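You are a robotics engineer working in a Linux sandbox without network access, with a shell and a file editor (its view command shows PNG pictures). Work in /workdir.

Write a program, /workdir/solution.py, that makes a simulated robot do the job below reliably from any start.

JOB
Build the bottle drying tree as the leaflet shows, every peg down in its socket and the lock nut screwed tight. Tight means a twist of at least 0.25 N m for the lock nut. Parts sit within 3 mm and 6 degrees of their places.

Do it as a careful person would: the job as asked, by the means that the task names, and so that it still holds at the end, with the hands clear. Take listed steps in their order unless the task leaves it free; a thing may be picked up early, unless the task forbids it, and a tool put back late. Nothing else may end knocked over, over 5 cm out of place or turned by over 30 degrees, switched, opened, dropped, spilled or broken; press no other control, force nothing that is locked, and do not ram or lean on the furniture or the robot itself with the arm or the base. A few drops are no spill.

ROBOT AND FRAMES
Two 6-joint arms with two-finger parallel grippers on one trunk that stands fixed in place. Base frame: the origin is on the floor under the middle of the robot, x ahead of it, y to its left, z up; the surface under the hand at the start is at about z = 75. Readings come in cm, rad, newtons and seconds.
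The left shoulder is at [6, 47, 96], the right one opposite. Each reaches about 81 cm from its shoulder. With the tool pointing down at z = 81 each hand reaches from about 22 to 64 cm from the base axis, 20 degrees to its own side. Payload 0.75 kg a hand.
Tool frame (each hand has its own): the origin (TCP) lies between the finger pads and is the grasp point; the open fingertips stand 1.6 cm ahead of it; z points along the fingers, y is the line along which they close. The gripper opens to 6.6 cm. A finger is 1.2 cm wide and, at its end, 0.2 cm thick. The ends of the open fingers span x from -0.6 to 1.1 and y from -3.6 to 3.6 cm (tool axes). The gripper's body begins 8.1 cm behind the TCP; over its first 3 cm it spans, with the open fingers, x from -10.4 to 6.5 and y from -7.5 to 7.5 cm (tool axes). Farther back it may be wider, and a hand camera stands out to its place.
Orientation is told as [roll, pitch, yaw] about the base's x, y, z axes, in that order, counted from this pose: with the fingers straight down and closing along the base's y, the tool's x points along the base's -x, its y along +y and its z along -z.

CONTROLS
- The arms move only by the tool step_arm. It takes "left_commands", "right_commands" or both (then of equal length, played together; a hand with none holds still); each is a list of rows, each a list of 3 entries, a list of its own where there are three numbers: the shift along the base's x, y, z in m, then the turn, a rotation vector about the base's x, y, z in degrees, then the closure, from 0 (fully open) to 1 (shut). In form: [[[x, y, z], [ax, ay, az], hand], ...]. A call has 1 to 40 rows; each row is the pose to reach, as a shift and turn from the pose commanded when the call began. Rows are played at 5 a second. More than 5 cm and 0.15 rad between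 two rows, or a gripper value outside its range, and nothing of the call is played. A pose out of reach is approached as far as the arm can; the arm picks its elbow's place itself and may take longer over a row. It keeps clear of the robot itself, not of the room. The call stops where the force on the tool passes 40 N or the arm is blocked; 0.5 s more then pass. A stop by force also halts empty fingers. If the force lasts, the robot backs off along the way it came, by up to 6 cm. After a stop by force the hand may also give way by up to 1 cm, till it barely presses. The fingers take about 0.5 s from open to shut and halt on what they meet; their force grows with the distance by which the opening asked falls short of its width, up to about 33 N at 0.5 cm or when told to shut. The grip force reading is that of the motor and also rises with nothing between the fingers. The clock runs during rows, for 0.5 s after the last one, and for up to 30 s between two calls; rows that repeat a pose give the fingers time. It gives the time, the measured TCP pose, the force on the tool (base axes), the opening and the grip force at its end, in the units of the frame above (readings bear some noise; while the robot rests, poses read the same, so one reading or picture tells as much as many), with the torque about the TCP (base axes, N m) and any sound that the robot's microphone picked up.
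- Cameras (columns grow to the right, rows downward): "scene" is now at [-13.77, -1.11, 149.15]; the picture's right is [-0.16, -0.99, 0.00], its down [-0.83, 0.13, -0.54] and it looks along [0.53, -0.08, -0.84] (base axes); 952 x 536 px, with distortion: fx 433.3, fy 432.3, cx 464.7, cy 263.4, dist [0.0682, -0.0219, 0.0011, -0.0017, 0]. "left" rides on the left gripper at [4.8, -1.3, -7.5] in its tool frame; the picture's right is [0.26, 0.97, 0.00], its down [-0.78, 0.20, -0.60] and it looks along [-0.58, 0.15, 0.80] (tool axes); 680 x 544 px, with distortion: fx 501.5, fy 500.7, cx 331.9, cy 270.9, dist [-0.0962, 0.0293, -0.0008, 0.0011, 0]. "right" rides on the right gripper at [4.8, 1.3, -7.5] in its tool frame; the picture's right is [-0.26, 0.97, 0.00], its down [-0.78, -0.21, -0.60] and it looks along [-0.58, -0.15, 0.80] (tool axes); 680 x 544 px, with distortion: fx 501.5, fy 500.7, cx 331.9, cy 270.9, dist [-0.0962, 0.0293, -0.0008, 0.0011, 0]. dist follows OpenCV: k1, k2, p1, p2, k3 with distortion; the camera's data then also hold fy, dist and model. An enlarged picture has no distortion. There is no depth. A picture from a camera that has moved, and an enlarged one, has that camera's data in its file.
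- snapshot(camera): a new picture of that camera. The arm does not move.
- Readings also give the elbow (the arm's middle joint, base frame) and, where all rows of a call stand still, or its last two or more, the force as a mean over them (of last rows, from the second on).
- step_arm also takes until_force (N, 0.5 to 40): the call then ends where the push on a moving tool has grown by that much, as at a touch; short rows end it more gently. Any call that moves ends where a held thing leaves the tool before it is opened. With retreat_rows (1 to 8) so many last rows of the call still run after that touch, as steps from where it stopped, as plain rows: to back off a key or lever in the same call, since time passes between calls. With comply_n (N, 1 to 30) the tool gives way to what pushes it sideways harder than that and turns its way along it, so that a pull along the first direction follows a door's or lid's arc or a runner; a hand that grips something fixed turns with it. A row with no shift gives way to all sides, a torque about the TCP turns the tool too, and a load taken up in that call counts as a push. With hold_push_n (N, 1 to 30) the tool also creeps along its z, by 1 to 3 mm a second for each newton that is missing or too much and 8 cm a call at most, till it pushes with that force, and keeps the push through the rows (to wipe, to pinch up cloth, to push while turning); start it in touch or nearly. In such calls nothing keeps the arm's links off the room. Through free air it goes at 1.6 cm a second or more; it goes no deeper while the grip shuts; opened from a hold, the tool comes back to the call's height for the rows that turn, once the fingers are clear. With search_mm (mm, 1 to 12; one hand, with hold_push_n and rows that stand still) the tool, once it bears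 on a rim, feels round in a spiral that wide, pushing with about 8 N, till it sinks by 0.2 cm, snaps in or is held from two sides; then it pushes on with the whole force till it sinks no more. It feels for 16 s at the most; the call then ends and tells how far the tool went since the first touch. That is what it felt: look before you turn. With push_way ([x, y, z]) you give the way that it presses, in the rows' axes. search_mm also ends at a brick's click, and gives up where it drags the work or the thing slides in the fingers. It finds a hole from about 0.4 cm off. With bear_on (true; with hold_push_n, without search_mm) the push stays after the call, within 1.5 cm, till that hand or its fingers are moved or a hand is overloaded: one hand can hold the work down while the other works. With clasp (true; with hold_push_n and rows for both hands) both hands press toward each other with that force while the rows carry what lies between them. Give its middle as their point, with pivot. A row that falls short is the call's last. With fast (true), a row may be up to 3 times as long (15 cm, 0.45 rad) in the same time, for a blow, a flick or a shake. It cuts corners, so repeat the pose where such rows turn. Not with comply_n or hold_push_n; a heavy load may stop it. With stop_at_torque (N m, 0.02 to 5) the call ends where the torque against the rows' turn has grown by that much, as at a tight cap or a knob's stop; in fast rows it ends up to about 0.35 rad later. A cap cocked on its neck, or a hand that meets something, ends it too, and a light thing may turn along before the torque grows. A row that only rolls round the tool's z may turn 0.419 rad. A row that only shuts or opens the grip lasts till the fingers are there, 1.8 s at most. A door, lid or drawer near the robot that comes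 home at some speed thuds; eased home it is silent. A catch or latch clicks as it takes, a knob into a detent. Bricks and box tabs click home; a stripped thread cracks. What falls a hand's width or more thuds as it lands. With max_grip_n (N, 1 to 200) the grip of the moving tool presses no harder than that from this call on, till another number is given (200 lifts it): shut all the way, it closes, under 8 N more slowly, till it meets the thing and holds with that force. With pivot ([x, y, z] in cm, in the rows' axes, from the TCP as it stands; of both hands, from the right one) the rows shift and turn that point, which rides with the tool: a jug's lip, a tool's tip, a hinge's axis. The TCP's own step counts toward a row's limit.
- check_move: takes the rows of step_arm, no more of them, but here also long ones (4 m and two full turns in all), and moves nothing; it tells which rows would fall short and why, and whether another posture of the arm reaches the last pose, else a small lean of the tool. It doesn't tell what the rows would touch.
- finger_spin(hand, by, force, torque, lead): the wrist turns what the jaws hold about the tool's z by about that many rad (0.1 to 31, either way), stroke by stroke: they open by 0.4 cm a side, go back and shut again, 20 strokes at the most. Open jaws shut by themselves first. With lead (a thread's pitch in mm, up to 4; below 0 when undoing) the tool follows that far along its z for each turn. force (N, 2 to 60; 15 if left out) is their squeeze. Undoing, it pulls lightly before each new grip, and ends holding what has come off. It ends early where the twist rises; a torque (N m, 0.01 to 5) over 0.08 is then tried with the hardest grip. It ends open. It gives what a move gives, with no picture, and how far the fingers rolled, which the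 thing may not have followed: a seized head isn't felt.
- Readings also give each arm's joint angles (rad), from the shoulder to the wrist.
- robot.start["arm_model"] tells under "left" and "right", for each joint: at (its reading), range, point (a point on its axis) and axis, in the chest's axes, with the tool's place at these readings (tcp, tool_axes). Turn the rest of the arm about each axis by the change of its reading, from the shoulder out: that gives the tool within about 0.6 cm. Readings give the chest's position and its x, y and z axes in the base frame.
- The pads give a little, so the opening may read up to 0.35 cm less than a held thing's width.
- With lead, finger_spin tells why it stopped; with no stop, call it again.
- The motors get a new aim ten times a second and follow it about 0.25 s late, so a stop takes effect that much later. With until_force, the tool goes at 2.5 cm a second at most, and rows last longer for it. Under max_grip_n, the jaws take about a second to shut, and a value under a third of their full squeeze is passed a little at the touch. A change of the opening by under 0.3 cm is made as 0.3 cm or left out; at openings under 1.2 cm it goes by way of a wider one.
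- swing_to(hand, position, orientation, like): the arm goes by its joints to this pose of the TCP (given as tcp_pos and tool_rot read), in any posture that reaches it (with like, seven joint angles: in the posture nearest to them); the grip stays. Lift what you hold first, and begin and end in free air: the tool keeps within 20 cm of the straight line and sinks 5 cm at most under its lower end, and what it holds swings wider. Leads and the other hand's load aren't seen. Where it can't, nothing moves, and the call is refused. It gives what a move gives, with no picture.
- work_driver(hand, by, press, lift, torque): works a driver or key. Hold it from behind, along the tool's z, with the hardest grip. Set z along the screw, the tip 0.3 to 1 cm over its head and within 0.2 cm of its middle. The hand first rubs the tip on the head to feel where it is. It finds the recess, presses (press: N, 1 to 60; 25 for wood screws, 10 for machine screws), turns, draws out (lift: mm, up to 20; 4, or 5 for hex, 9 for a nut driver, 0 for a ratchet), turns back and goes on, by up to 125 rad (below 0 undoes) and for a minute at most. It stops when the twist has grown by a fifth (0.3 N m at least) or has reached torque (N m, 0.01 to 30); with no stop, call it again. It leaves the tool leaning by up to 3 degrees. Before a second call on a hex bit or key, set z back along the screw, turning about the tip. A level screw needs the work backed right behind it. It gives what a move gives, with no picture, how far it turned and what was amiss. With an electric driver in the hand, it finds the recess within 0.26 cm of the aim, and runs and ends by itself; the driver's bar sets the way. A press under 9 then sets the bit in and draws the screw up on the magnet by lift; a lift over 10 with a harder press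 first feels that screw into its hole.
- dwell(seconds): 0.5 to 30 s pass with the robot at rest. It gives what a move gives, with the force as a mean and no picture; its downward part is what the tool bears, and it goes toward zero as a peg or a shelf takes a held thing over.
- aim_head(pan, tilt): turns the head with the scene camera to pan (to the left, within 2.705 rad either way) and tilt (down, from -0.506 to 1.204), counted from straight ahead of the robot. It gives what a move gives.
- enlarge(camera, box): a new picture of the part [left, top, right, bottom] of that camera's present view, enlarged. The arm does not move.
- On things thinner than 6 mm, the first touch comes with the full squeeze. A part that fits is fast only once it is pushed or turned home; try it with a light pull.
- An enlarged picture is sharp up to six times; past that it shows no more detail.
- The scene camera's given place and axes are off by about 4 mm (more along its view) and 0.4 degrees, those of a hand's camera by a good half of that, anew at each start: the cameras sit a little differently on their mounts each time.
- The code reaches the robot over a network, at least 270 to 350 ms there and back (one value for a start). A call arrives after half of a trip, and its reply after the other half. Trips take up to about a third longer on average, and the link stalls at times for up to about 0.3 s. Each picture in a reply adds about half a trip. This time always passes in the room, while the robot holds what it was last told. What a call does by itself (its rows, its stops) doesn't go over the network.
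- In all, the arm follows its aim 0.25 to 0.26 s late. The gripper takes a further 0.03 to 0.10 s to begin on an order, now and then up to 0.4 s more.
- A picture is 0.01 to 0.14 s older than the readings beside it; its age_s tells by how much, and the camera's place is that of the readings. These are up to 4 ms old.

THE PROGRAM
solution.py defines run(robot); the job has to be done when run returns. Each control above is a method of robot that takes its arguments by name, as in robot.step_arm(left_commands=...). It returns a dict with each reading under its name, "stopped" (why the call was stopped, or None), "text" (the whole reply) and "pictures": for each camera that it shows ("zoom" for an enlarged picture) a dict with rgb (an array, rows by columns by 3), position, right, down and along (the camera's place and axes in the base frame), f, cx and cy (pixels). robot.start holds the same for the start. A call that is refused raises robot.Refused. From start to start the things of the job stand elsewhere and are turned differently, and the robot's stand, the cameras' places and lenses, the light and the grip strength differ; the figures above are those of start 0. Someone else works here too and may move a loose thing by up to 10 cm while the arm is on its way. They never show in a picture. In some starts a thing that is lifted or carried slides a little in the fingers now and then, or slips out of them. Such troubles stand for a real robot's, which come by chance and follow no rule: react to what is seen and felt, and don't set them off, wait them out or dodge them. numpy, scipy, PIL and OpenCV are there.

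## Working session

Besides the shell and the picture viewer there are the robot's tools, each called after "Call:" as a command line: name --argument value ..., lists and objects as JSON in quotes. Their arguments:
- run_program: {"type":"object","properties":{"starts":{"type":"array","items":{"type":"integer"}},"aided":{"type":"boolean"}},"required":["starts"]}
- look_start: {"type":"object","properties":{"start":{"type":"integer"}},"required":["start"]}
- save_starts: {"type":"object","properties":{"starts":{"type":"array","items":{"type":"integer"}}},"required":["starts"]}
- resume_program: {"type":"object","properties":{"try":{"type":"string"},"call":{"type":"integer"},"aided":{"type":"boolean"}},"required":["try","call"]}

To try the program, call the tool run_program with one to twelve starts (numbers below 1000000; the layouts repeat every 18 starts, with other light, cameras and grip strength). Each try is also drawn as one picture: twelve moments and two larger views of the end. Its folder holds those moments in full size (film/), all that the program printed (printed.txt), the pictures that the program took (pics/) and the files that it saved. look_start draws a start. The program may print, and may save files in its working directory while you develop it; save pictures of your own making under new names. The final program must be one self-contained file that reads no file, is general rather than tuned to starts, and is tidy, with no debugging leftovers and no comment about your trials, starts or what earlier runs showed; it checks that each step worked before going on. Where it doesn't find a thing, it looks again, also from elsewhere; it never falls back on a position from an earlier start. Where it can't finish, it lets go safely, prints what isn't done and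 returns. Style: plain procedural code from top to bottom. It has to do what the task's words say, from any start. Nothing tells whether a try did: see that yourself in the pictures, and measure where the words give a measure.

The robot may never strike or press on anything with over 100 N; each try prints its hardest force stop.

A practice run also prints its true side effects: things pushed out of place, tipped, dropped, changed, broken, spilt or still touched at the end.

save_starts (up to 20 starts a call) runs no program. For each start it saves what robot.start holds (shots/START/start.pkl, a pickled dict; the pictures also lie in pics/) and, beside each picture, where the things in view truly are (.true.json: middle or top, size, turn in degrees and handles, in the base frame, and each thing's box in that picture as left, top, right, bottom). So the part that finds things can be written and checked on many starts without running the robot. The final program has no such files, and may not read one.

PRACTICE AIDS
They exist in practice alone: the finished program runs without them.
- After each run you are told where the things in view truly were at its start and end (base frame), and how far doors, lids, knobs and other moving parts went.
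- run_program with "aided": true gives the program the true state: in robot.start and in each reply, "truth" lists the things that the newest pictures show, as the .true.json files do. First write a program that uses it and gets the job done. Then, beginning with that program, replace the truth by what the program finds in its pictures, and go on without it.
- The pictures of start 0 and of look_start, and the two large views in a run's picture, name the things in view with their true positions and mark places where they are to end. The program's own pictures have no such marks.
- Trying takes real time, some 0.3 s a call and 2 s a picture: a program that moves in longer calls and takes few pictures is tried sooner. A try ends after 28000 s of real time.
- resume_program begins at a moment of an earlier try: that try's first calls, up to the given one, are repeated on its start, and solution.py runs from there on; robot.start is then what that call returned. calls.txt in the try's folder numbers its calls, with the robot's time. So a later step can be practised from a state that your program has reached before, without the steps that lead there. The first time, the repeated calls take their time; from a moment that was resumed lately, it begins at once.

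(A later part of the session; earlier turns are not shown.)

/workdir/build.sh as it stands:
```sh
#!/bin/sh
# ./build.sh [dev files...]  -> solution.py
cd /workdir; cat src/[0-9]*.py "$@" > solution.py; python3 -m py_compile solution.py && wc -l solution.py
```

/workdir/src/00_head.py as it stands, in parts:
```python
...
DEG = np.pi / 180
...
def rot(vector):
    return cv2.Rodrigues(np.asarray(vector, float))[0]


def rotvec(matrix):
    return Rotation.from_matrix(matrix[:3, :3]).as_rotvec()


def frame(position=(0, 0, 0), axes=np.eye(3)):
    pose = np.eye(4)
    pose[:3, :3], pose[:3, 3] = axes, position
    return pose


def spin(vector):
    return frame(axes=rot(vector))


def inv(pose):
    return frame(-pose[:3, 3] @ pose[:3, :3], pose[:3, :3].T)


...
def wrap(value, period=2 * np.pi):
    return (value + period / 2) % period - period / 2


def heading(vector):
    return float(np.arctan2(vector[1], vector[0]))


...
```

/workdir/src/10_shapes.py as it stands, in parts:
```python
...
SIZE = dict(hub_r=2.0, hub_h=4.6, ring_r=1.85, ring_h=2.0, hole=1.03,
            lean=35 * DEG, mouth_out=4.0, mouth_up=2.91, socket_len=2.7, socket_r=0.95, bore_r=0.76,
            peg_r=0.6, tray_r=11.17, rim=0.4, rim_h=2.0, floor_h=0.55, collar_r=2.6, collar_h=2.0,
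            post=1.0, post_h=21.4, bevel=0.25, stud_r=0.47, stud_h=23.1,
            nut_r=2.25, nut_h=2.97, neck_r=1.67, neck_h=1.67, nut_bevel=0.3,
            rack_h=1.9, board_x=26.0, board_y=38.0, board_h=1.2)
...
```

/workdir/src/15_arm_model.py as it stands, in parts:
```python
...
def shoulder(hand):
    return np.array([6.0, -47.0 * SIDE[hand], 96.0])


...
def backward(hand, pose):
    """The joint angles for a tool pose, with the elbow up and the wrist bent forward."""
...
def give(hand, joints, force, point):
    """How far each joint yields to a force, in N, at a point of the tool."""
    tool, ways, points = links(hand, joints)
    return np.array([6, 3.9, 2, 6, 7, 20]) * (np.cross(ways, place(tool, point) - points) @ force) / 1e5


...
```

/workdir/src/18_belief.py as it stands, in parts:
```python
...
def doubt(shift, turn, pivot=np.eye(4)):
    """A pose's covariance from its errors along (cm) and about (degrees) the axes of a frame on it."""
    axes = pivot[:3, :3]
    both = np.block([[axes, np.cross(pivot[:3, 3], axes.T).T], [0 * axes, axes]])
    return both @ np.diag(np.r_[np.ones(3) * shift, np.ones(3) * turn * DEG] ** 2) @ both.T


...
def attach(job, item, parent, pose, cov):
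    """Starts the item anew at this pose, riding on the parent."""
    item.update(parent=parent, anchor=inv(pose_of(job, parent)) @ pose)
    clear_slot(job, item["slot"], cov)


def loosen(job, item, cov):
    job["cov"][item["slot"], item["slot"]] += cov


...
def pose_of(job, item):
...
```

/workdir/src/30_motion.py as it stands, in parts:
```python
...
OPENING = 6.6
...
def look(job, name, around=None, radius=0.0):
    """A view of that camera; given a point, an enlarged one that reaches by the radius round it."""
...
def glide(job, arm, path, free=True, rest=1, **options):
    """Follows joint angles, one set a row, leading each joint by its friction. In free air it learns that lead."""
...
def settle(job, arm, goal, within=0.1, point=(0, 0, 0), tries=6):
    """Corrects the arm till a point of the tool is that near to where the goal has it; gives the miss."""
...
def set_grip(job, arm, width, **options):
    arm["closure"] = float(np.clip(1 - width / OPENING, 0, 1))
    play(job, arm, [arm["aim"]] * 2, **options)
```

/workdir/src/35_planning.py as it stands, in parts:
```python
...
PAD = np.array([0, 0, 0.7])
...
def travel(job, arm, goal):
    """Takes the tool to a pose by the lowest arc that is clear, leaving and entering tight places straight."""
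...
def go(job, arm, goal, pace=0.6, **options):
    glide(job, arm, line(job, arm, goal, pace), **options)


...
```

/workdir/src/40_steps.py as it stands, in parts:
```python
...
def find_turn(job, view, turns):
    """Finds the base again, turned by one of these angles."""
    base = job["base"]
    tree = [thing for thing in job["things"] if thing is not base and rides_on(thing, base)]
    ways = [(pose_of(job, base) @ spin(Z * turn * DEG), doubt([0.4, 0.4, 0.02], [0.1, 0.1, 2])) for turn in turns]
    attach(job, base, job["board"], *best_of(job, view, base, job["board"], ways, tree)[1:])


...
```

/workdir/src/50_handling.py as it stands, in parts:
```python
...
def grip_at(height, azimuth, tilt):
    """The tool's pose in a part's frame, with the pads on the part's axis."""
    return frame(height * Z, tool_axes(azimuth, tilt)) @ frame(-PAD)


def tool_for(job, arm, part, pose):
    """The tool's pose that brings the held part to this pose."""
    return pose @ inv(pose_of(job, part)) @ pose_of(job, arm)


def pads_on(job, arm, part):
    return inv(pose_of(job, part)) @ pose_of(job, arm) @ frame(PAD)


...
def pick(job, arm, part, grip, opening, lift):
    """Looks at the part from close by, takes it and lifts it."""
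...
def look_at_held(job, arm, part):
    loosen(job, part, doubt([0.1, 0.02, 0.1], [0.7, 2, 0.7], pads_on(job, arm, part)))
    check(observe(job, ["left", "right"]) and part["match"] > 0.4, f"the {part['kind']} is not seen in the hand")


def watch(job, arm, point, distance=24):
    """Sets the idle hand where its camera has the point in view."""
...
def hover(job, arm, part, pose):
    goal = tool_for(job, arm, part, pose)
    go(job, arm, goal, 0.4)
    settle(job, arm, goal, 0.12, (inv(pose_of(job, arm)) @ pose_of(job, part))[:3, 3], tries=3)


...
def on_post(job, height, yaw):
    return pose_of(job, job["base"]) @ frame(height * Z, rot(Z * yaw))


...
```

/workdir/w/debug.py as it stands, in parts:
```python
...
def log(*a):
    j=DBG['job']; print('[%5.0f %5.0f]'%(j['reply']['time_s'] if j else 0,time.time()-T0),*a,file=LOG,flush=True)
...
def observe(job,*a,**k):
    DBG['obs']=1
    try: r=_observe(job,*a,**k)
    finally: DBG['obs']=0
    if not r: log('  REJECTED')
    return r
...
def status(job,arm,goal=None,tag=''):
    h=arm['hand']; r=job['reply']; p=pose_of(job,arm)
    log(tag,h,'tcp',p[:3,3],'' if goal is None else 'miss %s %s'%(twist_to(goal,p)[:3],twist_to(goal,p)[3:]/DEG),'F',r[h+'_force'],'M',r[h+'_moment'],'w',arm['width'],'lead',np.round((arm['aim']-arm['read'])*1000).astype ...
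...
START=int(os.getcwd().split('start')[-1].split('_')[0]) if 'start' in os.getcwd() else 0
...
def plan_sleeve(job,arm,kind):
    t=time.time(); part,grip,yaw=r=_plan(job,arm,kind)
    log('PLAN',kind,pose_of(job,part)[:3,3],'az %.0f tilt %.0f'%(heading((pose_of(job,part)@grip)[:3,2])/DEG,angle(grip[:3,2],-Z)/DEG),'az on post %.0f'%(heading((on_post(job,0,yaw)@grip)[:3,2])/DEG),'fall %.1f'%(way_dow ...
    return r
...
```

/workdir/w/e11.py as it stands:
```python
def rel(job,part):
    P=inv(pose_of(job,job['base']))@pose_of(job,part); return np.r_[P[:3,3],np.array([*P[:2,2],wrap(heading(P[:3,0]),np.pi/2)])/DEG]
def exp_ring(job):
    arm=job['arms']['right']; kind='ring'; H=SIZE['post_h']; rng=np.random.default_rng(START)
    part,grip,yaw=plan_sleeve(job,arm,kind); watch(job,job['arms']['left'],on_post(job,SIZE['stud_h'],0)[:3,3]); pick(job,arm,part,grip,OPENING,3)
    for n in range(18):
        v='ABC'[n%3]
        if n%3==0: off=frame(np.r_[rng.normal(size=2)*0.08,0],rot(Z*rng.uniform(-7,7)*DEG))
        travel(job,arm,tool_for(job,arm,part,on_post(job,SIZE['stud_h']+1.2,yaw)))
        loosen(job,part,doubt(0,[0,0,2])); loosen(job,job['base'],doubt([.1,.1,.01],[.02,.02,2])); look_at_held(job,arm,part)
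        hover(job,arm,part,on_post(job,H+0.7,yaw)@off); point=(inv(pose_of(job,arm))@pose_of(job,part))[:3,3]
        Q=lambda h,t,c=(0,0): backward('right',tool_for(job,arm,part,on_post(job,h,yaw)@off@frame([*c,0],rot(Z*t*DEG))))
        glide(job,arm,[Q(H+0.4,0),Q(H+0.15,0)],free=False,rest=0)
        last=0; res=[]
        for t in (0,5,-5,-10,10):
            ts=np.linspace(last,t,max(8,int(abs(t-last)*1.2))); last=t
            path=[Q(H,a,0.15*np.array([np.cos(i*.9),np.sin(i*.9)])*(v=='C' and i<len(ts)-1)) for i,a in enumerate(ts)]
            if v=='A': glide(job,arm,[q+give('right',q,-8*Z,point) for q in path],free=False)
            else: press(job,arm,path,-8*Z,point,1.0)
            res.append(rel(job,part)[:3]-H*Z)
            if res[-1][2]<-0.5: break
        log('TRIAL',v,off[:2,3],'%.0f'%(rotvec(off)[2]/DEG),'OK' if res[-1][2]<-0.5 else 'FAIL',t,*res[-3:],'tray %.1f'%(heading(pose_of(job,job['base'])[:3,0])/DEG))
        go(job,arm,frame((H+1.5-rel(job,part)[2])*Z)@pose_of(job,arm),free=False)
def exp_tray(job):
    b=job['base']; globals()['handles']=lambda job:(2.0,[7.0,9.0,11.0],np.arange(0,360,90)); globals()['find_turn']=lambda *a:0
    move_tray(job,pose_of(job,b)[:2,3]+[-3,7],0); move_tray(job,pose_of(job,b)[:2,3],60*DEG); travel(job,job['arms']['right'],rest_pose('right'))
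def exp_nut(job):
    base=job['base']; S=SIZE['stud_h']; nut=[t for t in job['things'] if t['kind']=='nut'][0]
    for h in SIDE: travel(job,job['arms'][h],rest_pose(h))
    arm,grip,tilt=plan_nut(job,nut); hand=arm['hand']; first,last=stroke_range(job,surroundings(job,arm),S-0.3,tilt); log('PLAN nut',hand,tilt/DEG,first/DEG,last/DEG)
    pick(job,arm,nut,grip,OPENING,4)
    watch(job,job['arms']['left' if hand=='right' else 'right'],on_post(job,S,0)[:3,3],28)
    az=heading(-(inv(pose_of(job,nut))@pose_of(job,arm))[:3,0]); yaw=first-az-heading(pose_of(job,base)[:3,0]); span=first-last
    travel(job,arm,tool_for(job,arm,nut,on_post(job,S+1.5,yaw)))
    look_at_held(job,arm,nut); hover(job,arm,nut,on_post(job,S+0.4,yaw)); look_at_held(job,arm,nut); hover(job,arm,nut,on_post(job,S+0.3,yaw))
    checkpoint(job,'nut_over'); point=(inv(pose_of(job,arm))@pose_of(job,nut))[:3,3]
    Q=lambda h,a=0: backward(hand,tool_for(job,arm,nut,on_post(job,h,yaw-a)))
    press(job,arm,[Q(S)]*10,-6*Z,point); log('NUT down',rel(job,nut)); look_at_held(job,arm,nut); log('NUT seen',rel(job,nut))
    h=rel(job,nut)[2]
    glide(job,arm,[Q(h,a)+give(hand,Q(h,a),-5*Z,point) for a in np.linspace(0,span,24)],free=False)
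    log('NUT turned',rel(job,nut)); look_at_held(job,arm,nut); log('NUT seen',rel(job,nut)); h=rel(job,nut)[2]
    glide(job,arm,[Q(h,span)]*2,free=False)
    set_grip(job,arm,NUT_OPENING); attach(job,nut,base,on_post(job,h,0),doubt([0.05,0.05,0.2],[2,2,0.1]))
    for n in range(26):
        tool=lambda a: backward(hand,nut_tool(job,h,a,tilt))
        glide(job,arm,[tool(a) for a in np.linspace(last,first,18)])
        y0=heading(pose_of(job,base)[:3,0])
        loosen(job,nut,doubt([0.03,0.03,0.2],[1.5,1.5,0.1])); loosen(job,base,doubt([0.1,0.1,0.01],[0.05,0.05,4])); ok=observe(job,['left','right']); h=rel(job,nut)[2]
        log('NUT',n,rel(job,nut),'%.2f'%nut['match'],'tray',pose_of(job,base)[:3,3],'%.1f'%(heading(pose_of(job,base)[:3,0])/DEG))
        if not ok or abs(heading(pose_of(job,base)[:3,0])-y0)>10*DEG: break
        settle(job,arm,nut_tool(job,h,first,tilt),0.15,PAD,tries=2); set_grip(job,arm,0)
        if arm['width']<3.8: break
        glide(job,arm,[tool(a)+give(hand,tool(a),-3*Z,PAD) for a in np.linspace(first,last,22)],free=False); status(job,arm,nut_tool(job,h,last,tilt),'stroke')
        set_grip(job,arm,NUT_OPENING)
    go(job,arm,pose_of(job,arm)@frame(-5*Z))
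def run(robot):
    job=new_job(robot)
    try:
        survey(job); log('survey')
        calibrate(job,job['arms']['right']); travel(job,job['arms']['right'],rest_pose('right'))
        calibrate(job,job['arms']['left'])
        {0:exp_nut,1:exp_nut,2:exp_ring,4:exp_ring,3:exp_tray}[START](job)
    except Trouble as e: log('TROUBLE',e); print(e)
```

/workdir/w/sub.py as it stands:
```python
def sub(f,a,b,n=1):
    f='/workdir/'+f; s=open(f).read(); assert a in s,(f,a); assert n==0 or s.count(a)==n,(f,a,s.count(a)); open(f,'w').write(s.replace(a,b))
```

View /workdir/w/a.png

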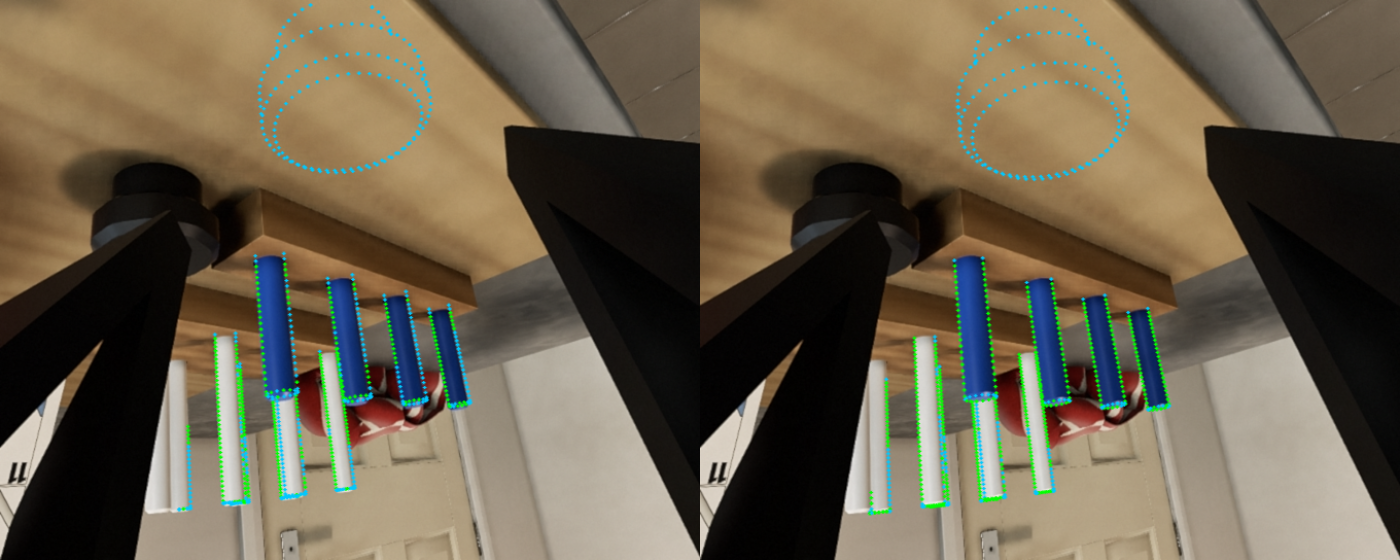

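```bash
cd /workdir && python3 - <<'E'
exec(open('w/sub.py').read())
s=open('w/e11.py').read()
a=s.index('def exp_ring'); b=s.index('def exp_nut')
s=s[:a]+'''def exp_ring(job):
    arm=job['arms']['right']; kind='ring'; H=SIZE['post_h']; rng=np.random.default_rng(START)
    part,grip,yaw=plan_sleeve(job,arm,kind); watch(job,job['arms']['left'],on_post(job,SIZE['stud_h'],0)[:3,3]); pick(job,arm,part,grip,OPENING,3)
    for n in range(15):
        v='DEF'[n%3]
        if n%3==0: off=frame(np.r_[rng.normal(size=2)*0.06,0],rot(Z*rng.uniform(-7,7)*DEG))
        travel(job,arm,tool_for(job,arm,part,on_post(job,SIZE['stud_h']+1.2,yaw)))
        loosen(job,part,doubt([.1,.1,.2],[1,1,3])); loosen(job,job['base'],doubt([.1,.1,.01],[.02,.02,2])); look_at_held(job,arm,part)
        pads=pads_on(job,arm,part)
        hover(job,arm,part,on_post(job,H+0.7,yaw)@off); point=(inv(pose_of(job,arm))@pose_of(job,part))[:3,3]
        Q=lambda h,t=0: backward('right',tool_for(job,arm,part,on_post(job,h,yaw)@off@spin(Z*t*DEG)))
        P=lambda h,t,f: Q(h,t)+give('right',Q(h,t),-f*Z,point)
        res=[]; t=0
        if v=='E':
            for t in (0,3,-3,6,-6,9,-9):
                if t: glide(job,arm,[Q(H+0.4,t),Q(H+0.8,t),Q(H+0.8,t),Q(H+0.65,t),Q(H+0.5,t)],free=False)
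                glide(job,arm,[Q(H+0.3,t),Q(H+0.1,t),P(H,t,2),P(H,t,4),P(H,t,6),P(H,t,8)],free=False)
                res.append(rel(job,part)[:3]-H*Z)
                if res[-1][2]<-0.55: break
        else:
            glide(job,arm,[Q(H+0.3),Q(H+0.1),P(H,0,2)],free=False); res.append(rel(job,part)[:3]-H*Z)
            set_grip(job,arm,0,max_grip_n=3 if v=='D' else 7); g=job['reply']['right_gripper_force']
            glide(job,arm,[P(H,0,f) for f in (3,4,5,6,7,8,9,10)],free=False); res.append(rel(job,part)[:3]-H*Z)
            set_grip(job,arm,0,max_grip_n=200)
            glide(job,arm,[P(H-0.6,0,f) for f in (8,10)],free=False); res.append(rel(job,part)[:3]-H*Z); t=g
        log('TRIAL',v,off[:2,3],'%.0f'%(rotvec(off)[2]/DEG),'OK' if res[-1][2]<(-0.55 if v=='E' else -1.3) else 'FAIL',t,*res[-3:],'tray %.1f'%(heading(pose_of(job,job['base'])[:3,0])/DEG),'pads',pads[:3,3])
        go(job,arm,frame((H+1.8-rel(job,part)[2])*Z)@pose_of(job,arm),free=False)
def exp_tray(job):
    arm=job['arms']['right']; base=job['base']
    watch(job,job['arms']['left'],on_post(job,10,0)[:3,3],34)
    for force in (None,4,6,8):
        mid=heading(pose_of(job,base)[:3,3]-shoulder('right')); tool=lambda a,B=pose_of(job,base)[:3,3]: frame(B)@grip_at(22.5,mid+a*DEG,35*DEG)
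        set_grip(job,arm,2.6); travel(job,arm,tool(-45)@frame(-2*Z)); go(job,arm,tool(-45)); settle(job,arm,tool(-45),0.1,PAD,3); set_grip(job,arm,0); z0=pose_of(job,arm)[2,3]
        q=backward('right',tool(-45))
        for f in ([2,4,6,8,10,12,14] if force is None else [force]):
            glide(job,arm,[q+give('right',q,f*Z,PAD)]*2,free=False); log('LIFT',f,pose_of(job,arm)[:3,3]-tool(-45)[:3,3],job['reply']['right_force'])
            if pose_of(job,arm)[2,3]>z0+0.25: break
        path=[backward('right',tool(a)) for a in np.linspace(-45,45,24)]
        glide(job,arm,[q+give('right',q,f*Z,PAD) for q in path],free=False); status(job,arm,tool(45),'carried')
        glide(job,arm,[path[-1]+give('right',path[-1],g*Z,PAD) for g in (f/2,0,-1)],free=False); set_grip(job,arm,2.6); go(job,arm,pose_of(job,arm)@frame(-3*Z))
        y0=heading(pose_of(job,base)[:3,0]); attach(job,base,job['board'],pose_of(job,base)@spin(Z*90*DEG),doubt([.5,.5,.02],[.1,.1,5]))
        find_turn(job,look(job,'left'),range(-40,41,5)); observe(job,['left','scene'],on_post(job,10,0)[:3,3],15); log('TRAY',pose_of(job,base)[:3,3],'%.1f'%(wrap(heading(pose_of(job,base)[:3,0])-y0)/DEG),base['match'])
'''+s[b:]
s=s.replace('''    watch(job,job['arms']['left' if hand=='right' else 'right'],on_post(job,S,0)[:3,3],28)
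''','').replace('''    look_at_held(job,arm,nut); hover(job,arm,nut,on_post(job,S+0.4''','''    watch(job,job['arms']['left' if hand=='right' else 'right'],on_post(job,S,0)[:3,3],32)
    look_at_held(job,arm,nut); hover(job,arm,nut,on_post(job,S+0.4''').replace("{0:exp_nut,1:exp_nut,","{0:exp_nut,6:exp_nut,")
open('w/e11.py','w').write(s)
E
./build.sh w/debug.py w/e11.py
```

```text
1658 solution.py
```

Call:
run_program --starts '[0,6,2,3,4]'

```text
start 0: the program ran to its end; ended at 44 s after 16 calls; force stops 0; side effects: none; picture: runs/020_start0/film.png
truly, at the start (base frame, cm): spacer ring middle [36.2, -35.2, 77.2], turned -86.0 degrees; peg hub middle [52.6, -30.1, 78.5], turned -17.0 degrees; long peg middle [49.0, 24.2, 81.9], turned -90.0 degrees; long peg middle [49.0, 19.8, 81.9], turned -90.0 degrees; long peg middle [49.0, 15.4, 81.9], turned -90.0 degrees; long peg middle [49.0, 11.0, 81.9], turned -90.0 degrees; spacer ring middle [28.9, -36.9, 77.2], turned -143.0 degrees; peg hub middle [50.6, -50.6, 77.7], turned -110.0 degrees; long peg middle [54.5, 24.2, 81.9], turned -90.0 degrees; long peg middle [54.5, 19.8, 81.9], turned -90.0 degrees; long peg middle [54.5, 15.4, 81.9], turned -90.0 degrees; long peg middle [54.5, 11.0, 81.9], turned -90.0 degrees; spacer ring middle [62.6, -36.7, 77.2], turned -103.0 degrees; peg hub middle [34.1, -50.8, 77.7], turned 116.0 degrees; short peg middle [39.5, 24.2, 80.2], turned -90.0 degrees; short peg middle [39.5, 19.8, 80.2], turned -90.0 degrees
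truly, at the end (base frame, cm): spacer ring middle [36.2, -35.2, 77.2], turned -86.0 degrees; peg hub middle [52.6, -30.1, 78.5], turned -17.0 degrees; long peg middle [49.0, 24.2, 81.9], turned -90.0 degrees; long peg middle [49.0, 19.8, 81.9], turned -90.0 degrees; long peg middle [49.0, 15.4, 81.9], turned -90.0 degrees; long peg middle [49.0, 11.0, 81.9], turned -90.0 degrees; spacer ring middle [28.9, -36.9, 77.2], turned -143.0 degrees; peg hub middle [50.6, -50.6, 77.7], turned -110.0 degrees; long peg middle [54.5, 24.2, 81.9], turned -90.0 degrees; long peg middle [54.5, 19.8, 81.9], turned -90.0 degrees; long peg middle [54.5, 15.4, 81.9], turned -90.0 degrees; long peg middle [54.5, 11.0, 81.9], turned -90.0 degrees; spacer ring middle [62.6, -36.7, 77.2], turned -103.0 degrees; peg hub middle [34.1, -50.8, 77.7], turned 116.0 degrees; short peg middle [39.5, 24.2, 80.2], turned -90.0 degrees; short peg middle [39.5, 19.8, 80.2], turned -90.0 degrees
the left camera does not find the base

start 6: the program ran to its end; ended at 506 s after 215 calls; force stops 0; side effects: none; picture: runs/020_start6/film.png
truly, at the start (base frame, cm): spacer ring middle [51.2, -45.3, 76.6], turned 65.0 degrees; peg hub middle [64.0, -24.8, 78.5], turned -90.0 degrees; long peg middle [59.0, 29.2, 81.9], turned -90.0 degrees; long peg middle [59.0, 24.8, 81.9], turned -90.0 degrees; long peg middle [59.0, 20.4, 81.9], turned -90.0 degrees; long peg middle [59.0, 16.0, 81.9], turned -90.0 degrees; spacer ring middle [45.0, -23.8, 77.2], turned -90.0 degrees; peg hub middle [64.9, -39.1, 78.5], turned -36.0 degrees; long peg middle [64.5, 29.2, 81.9], turned -90.0 degrees; long peg middle [64.5, 24.8, 81.9], turned -90.0 degrees; long peg middle [64.5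, 20.4, 81.9], turned -90.0 degrees; long peg middle [64.5, 16.0, 81.9], turned -90.0 degrees; spacer ring middle [40.3, -32.3, 77.2], turned 110.0 degrees; peg hub middle [49.0, -35.8, 78.5], turned -90.0 degrees; short peg middle [49.5, 29.2, 80.2], turned -90.0 degrees; short peg middle [49.5, 24.8, 80.2], turned -90.0 degrees
truly, at the end (base frame, cm): spacer ring middle [51.0, -45.4, 76.0], turned 66.0 degrees; peg hub middle [64.0, -24.8, 78.5], turned -90.0 degrees; long peg middle [59.0, 29.2, 81.9], turned -90.0 degrees; long peg middle [59.0, 24.8, 81.9], turned -90.0 degrees; long peg middle [59.0, 20.4, 81.9], turned -90.0 degrees; long peg middle [59.0, 16.0, 81.9], turned -90.0 degrees; spacer ring middle [45.0, -23.8, 77.2], turned -90.0 degrees; peg hub middle [64.9, -39.1, 78.5], turned -36.0 degrees; long peg middle [64.5, 29.2, 81.9], turned -90.0 degrees; long peg middle [64.5, 24.8, 81.9], turned -90.0 degrees; long peg middle [64.5, 20.4, 81.9], turned -90.0 degrees; long peg middle [64.5, 16.0, 81.9], turned -90.0 degrees; spacer ring middle [40.3, -32.3, 77.2], turned 110.0 degrees; peg hub middle [49.0, -35.8, 78.5], turned -90.0 degrees; short peg middle [49.5, 29.2, 80.2], turned -90.0 degrees; short peg middle [49.5, 24.8, 80.2], turned -90.0 degrees

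start 2: the program ran to its end; ended at 282 s after 138 calls; force stops 0; side effects: bt dish is still touched; bt dish does not stay where it was left; bt spacer1 does not stay where it was left; picture: runs/020_start2/film.png
truly, at the start (base frame, cm): spacer ring middle [52.2, -29.7, 77.2], turned 97.0 degrees; peg hub middle [71.0, -41.2, 78.5], turned -6.0 degrees; long peg middle [59.0, 29.2, 81.9], turned -90.0 degrees; long peg middle [59.0, 24.8, 81.9], turned -90.0 degrees; long peg middle [59.0, 20.4, 81.9], turned -90.0 degrees; long peg middle [59.0, 16.0, 81.9], turned -90.0 degrees; spacer ring middle [59.5, -21.8, 77.2], turned 98.0 degrees; peg hub middle [58.0, -46.8, 77.3], turned -5.0 degrees; long peg middle [64.5, 29.2, 81.9], turned -90.0 degrees; long peg middle [64.5, 24.8, 81.9], turned -90.0 degrees; long peg middle [64.5, 20.4, 81.9], turned -90.0 degrees; long peg middle [64.5, 16.0, 81.9], turned -90.0 degrees; spacer ring middle [60.6, -33.1, 77.2], turned -1.0 degrees; peg hub middle [43.5, -42.2, 78.5], turned 48.0 degrees; short peg middle [49.5, 29.2, 80.2], turned -90.0 degrees; short peg middle [49.5, 24.8, 80.2], turned -90.0 degrees
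truly, at the end (base frame, cm): spacer ring middle [50.8, 1.1, 79.3], turned 65.0 degrees; peg hub middle [71.0, -41.2, 78.5], turned -6.0 degrees; long peg middle [59.0, 29.2, 81.9], turned -90.0 degrees; long peg middle [59.0, 24.8, 81.9], turned -90.0 degrees; long peg middle [59.0, 20.4, 81.9], turned -90.0 degrees; long peg middle [59.0, 16.0, 81.9], turned -90.0 degrees; spacer ring middle [59.5, -21.8, 77.2], turned 98.0 degrees; peg hub middle [58.0, -46.8, 77.3], turned -5.0 degrees; long peg middle [64.5, 29.2, 81.9], turned -90.0 degrees; long peg middle [64.5, 24.8, 81.9], turned -90.0 degrees; long peg middle [64.5, 20.4, 81.9], turned -90.0 degrees; long peg middle [64.5, 16.0, 81.9], turned -90.0 degrees; spacer ring middle [60.6, -33.1, 77.2], turned -1.0 degrees; peg hub middle [43.5, -42.2, 78.5], turned 48.0 degrees; short peg middle [49.5, 29.2, 80.2], turned -90.0 degrees; short peg middle [49.5, 24.8, 80.2], turned -90.0 degrees
the ring is not seen in the hand

start 3: the program ran to its end; ended at 184 s after 82 calls; force stops 0; side effects: none; picture: runs/020_start3/film.png
truly, at the start (base frame, cm): spacer ring middle [41.0, -33.5, 77.2], turned 178.0 degrees; peg hub middle [54.0, -34.8, 78.5], turned -90.0 degrees; long peg middle [49.0, 19.2, 81.9], turned -90.0 degrees; long peg middle [49.0, 14.8, 81.9], turned -90.0 degrees; long peg middle [49.0, 10.4, 81.9], turned -90.0 degrees; long peg middle [49.0, 6.0, 81.9], turned -90.0 degrees; spacer ring middle [29.9, -32.8, 77.2], turned -101.0 degrees; peg hub middle [61.6, -49.4, 78.5], turned 75.0 degrees; long peg middle [54.5, 19.2, 81.9], turned -90.0 degrees; long peg middle [54.5, 14.8, 81.9], turned -90.0 degrees; long peg middle [54.5, 10.4, 81.9],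 turned -90.0 degrees; long peg middle [54.5, 6.0, 81.9], turned -90.0 degrees; spacer ring middle [31.5, -25.7, 77.2], turned 111.0 degrees; peg hub middle [36.9, -46.7, 78.5], turned -112.0 degrees; short peg middle [39.5, 19.2, 80.2], turned -90.0 degrees; short peg middle [39.5, 14.8, 80.2], turned -90.0 degrees
truly, at the end (base frame, cm): spacer ring middle [41.0, -33.5, 77.2], turned 178.0 degrees; peg hub middle [54.0, -34.8, 78.5], turned -90.0 degrees; long peg middle [49.0, 19.2, 81.9], turned -90.0 degrees; long peg middle [49.0, 14.8, 81.9], turned -90.0 degrees; long peg middle [49.0, 10.4, 81.9], turned -90.0 degrees; long peg middle [49.0, 6.0, 81.9], turned -90.0 degrees; spacer ring middle [29.9, -32.8, 77.2], turned -101.0 degrees; peg hub middle [61.6, -49.4, 78.5], turned 75.0 degrees; long peg middle [54.5, 19.2, 81.9], turned -90.0 degrees; long peg middle [54.5, 14.8, 81.9], turned -90.0 degrees; long peg middle [54.5, 10.4, 81.9], turned -90.0 degrees; long peg middle [54.5, 6.0, 81.9], turned -90.0 degrees; spacer ring middle [31.5, -25.7, 77.2], turned 111.0 degrees; peg hub middle [36.9, -46.7, 78.5], turned -112.0 degrees; short peg middle [39.5, 19.2, 80.2], turned -90.0 degrees; short peg middle [39.5, 14.8, 80.2], turned -90.0 degrees

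start 4: the program ran to its end; ended at 172 s after 80 calls; force stops 0; side effects: bt spacer1 is still touched; picture: runs/020_start4/film.png
truly, at the start (base frame, cm): spacer ring middle [52.1, -42.7, 77.2], turned -14.0 degrees; peg hub middle [54.0, -24.8, 78.5], turned -90.0 degrees; long peg middle [49.0, 29.2, 81.9], turned -90.0 degrees; long peg middle [49.0, 24.8, 81.9], turned -90.0 degrees; long peg middle [49.0, 20.4, 81.9], turned -90.0 degrees; long peg middle [49.0, 16.0, 81.9], turned -90.0 degrees; spacer ring middle [28.6, -32.1, 77.2], turned 63.0 degrees; peg hub middle [41.2, -31.5, 78.5], turned 174.0 degrees; long peg middle [54.5, 29.2, 81.9], turned -90.0 degrees; long peg middle [54.5, 24.8, 81.9], turned -90.0 degrees; long peg middle [54.5, 20.4, 81.9], turned -90.0 degrees; long peg middle [54.5, 16.0, 81.9], turned -90.0 degrees; spacer ring middle [45.6, -41.5, 77.2], turned 40.0 degrees; peg hub middle [35.0, -43.0, 78.5], turned -16.0 degrees; short peg middle [39.5, 29.2, 80.2], turned -90.0 degrees; short peg middle [39.5, 24.8, 80.2], turned -90.0 degrees
truly, at the end (base frame, cm): spacer ring middle [47.9, -5.4, 102.3], turned -89.0 degrees; peg hub middle [54.0, -24.8, 78.5], turned -90.0 degrees; long peg middle [49.0, 29.2, 81.9], turned -90.0 degrees; long peg middle [49.0, 24.8, 81.9], turned -90.0 degrees; long peg middle [49.0, 20.4, 81.9], turned -90.0 degrees; long peg middle [49.0, 16.0, 81.9], turned -90.0 degrees; spacer ring middle [28.6, -32.1, 77.2], turned 63.0 degrees; peg hub middle [41.2, -31.5, 78.5], turned 174.0 degrees; long peg middle [54.5, 29.2, 81.9], turned -90.0 degrees; long peg middle [54.5, 24.8, 81.9], turned -90.0 degrees; long peg middle [54.5, 20.4, 81.9], turned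 -90.0 degrees; long peg middle [54.5, 16.0, 81.9], turned -90.0 degrees; spacer ring middle [45.6, -41.5, 77.2], turned 40.0 degrees; peg hub middle [35.0, -43.0, 78.5], turned -16.0 degrees; short peg middle [39.5, 29.2, 80.2], turned -90.0 degrees; short peg middle [39.5, 24.8, 80.2], turned -90.0 degrees
the ring is not seen in the hand
```

```bash
cd /workdir; ls; wc -l src/* w/*.py
```

```text
__pycache__
bak
build.sh
old
pics
runs
shots
solution.py
src
start0
w
    76 src/00_head.py
   164 src/10_shapes.py
    67 src/15_arm_model.py
    75 src/18_belief.py
   246 src/20_vision.py
   203 src/25_finding.py
   146 src/30_motion.py
   127 src/35_planning.py
    62 src/40_steps.py
   154 src/50_handling.py
   129 src/60_pegs.py
    37 src/70_nut.py
    27 w/an2.py
    12 w/an3.py
    47 w/an4.py
    22 w/an5.py
    38 w/ba.py
    22 w/cam.py
    91 w/debug.py
    18 w/det.py
    42 w/dev.py
    34 w/dims.py
    29 w/dims2.py
    12 w/e1.py
    20 w/e10.py
    81 w/e11.py
    30 w/e2.py
    22 w/e3.py
    30 w/e4.py
    20 w/e5.py
    17 w/e6.py
    31 w/e7.py
    49 w/e8.py
    46 w/e9.py
    29 w/kp.py
     5 w/kp2.py
    56 w/lib0.py
    12 w/mont.py
    11 w/mot.py
     9 w/rf.py
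     2 w/sub.py
    11 w/t.py
    14 w/zf.py
  2375 total
```

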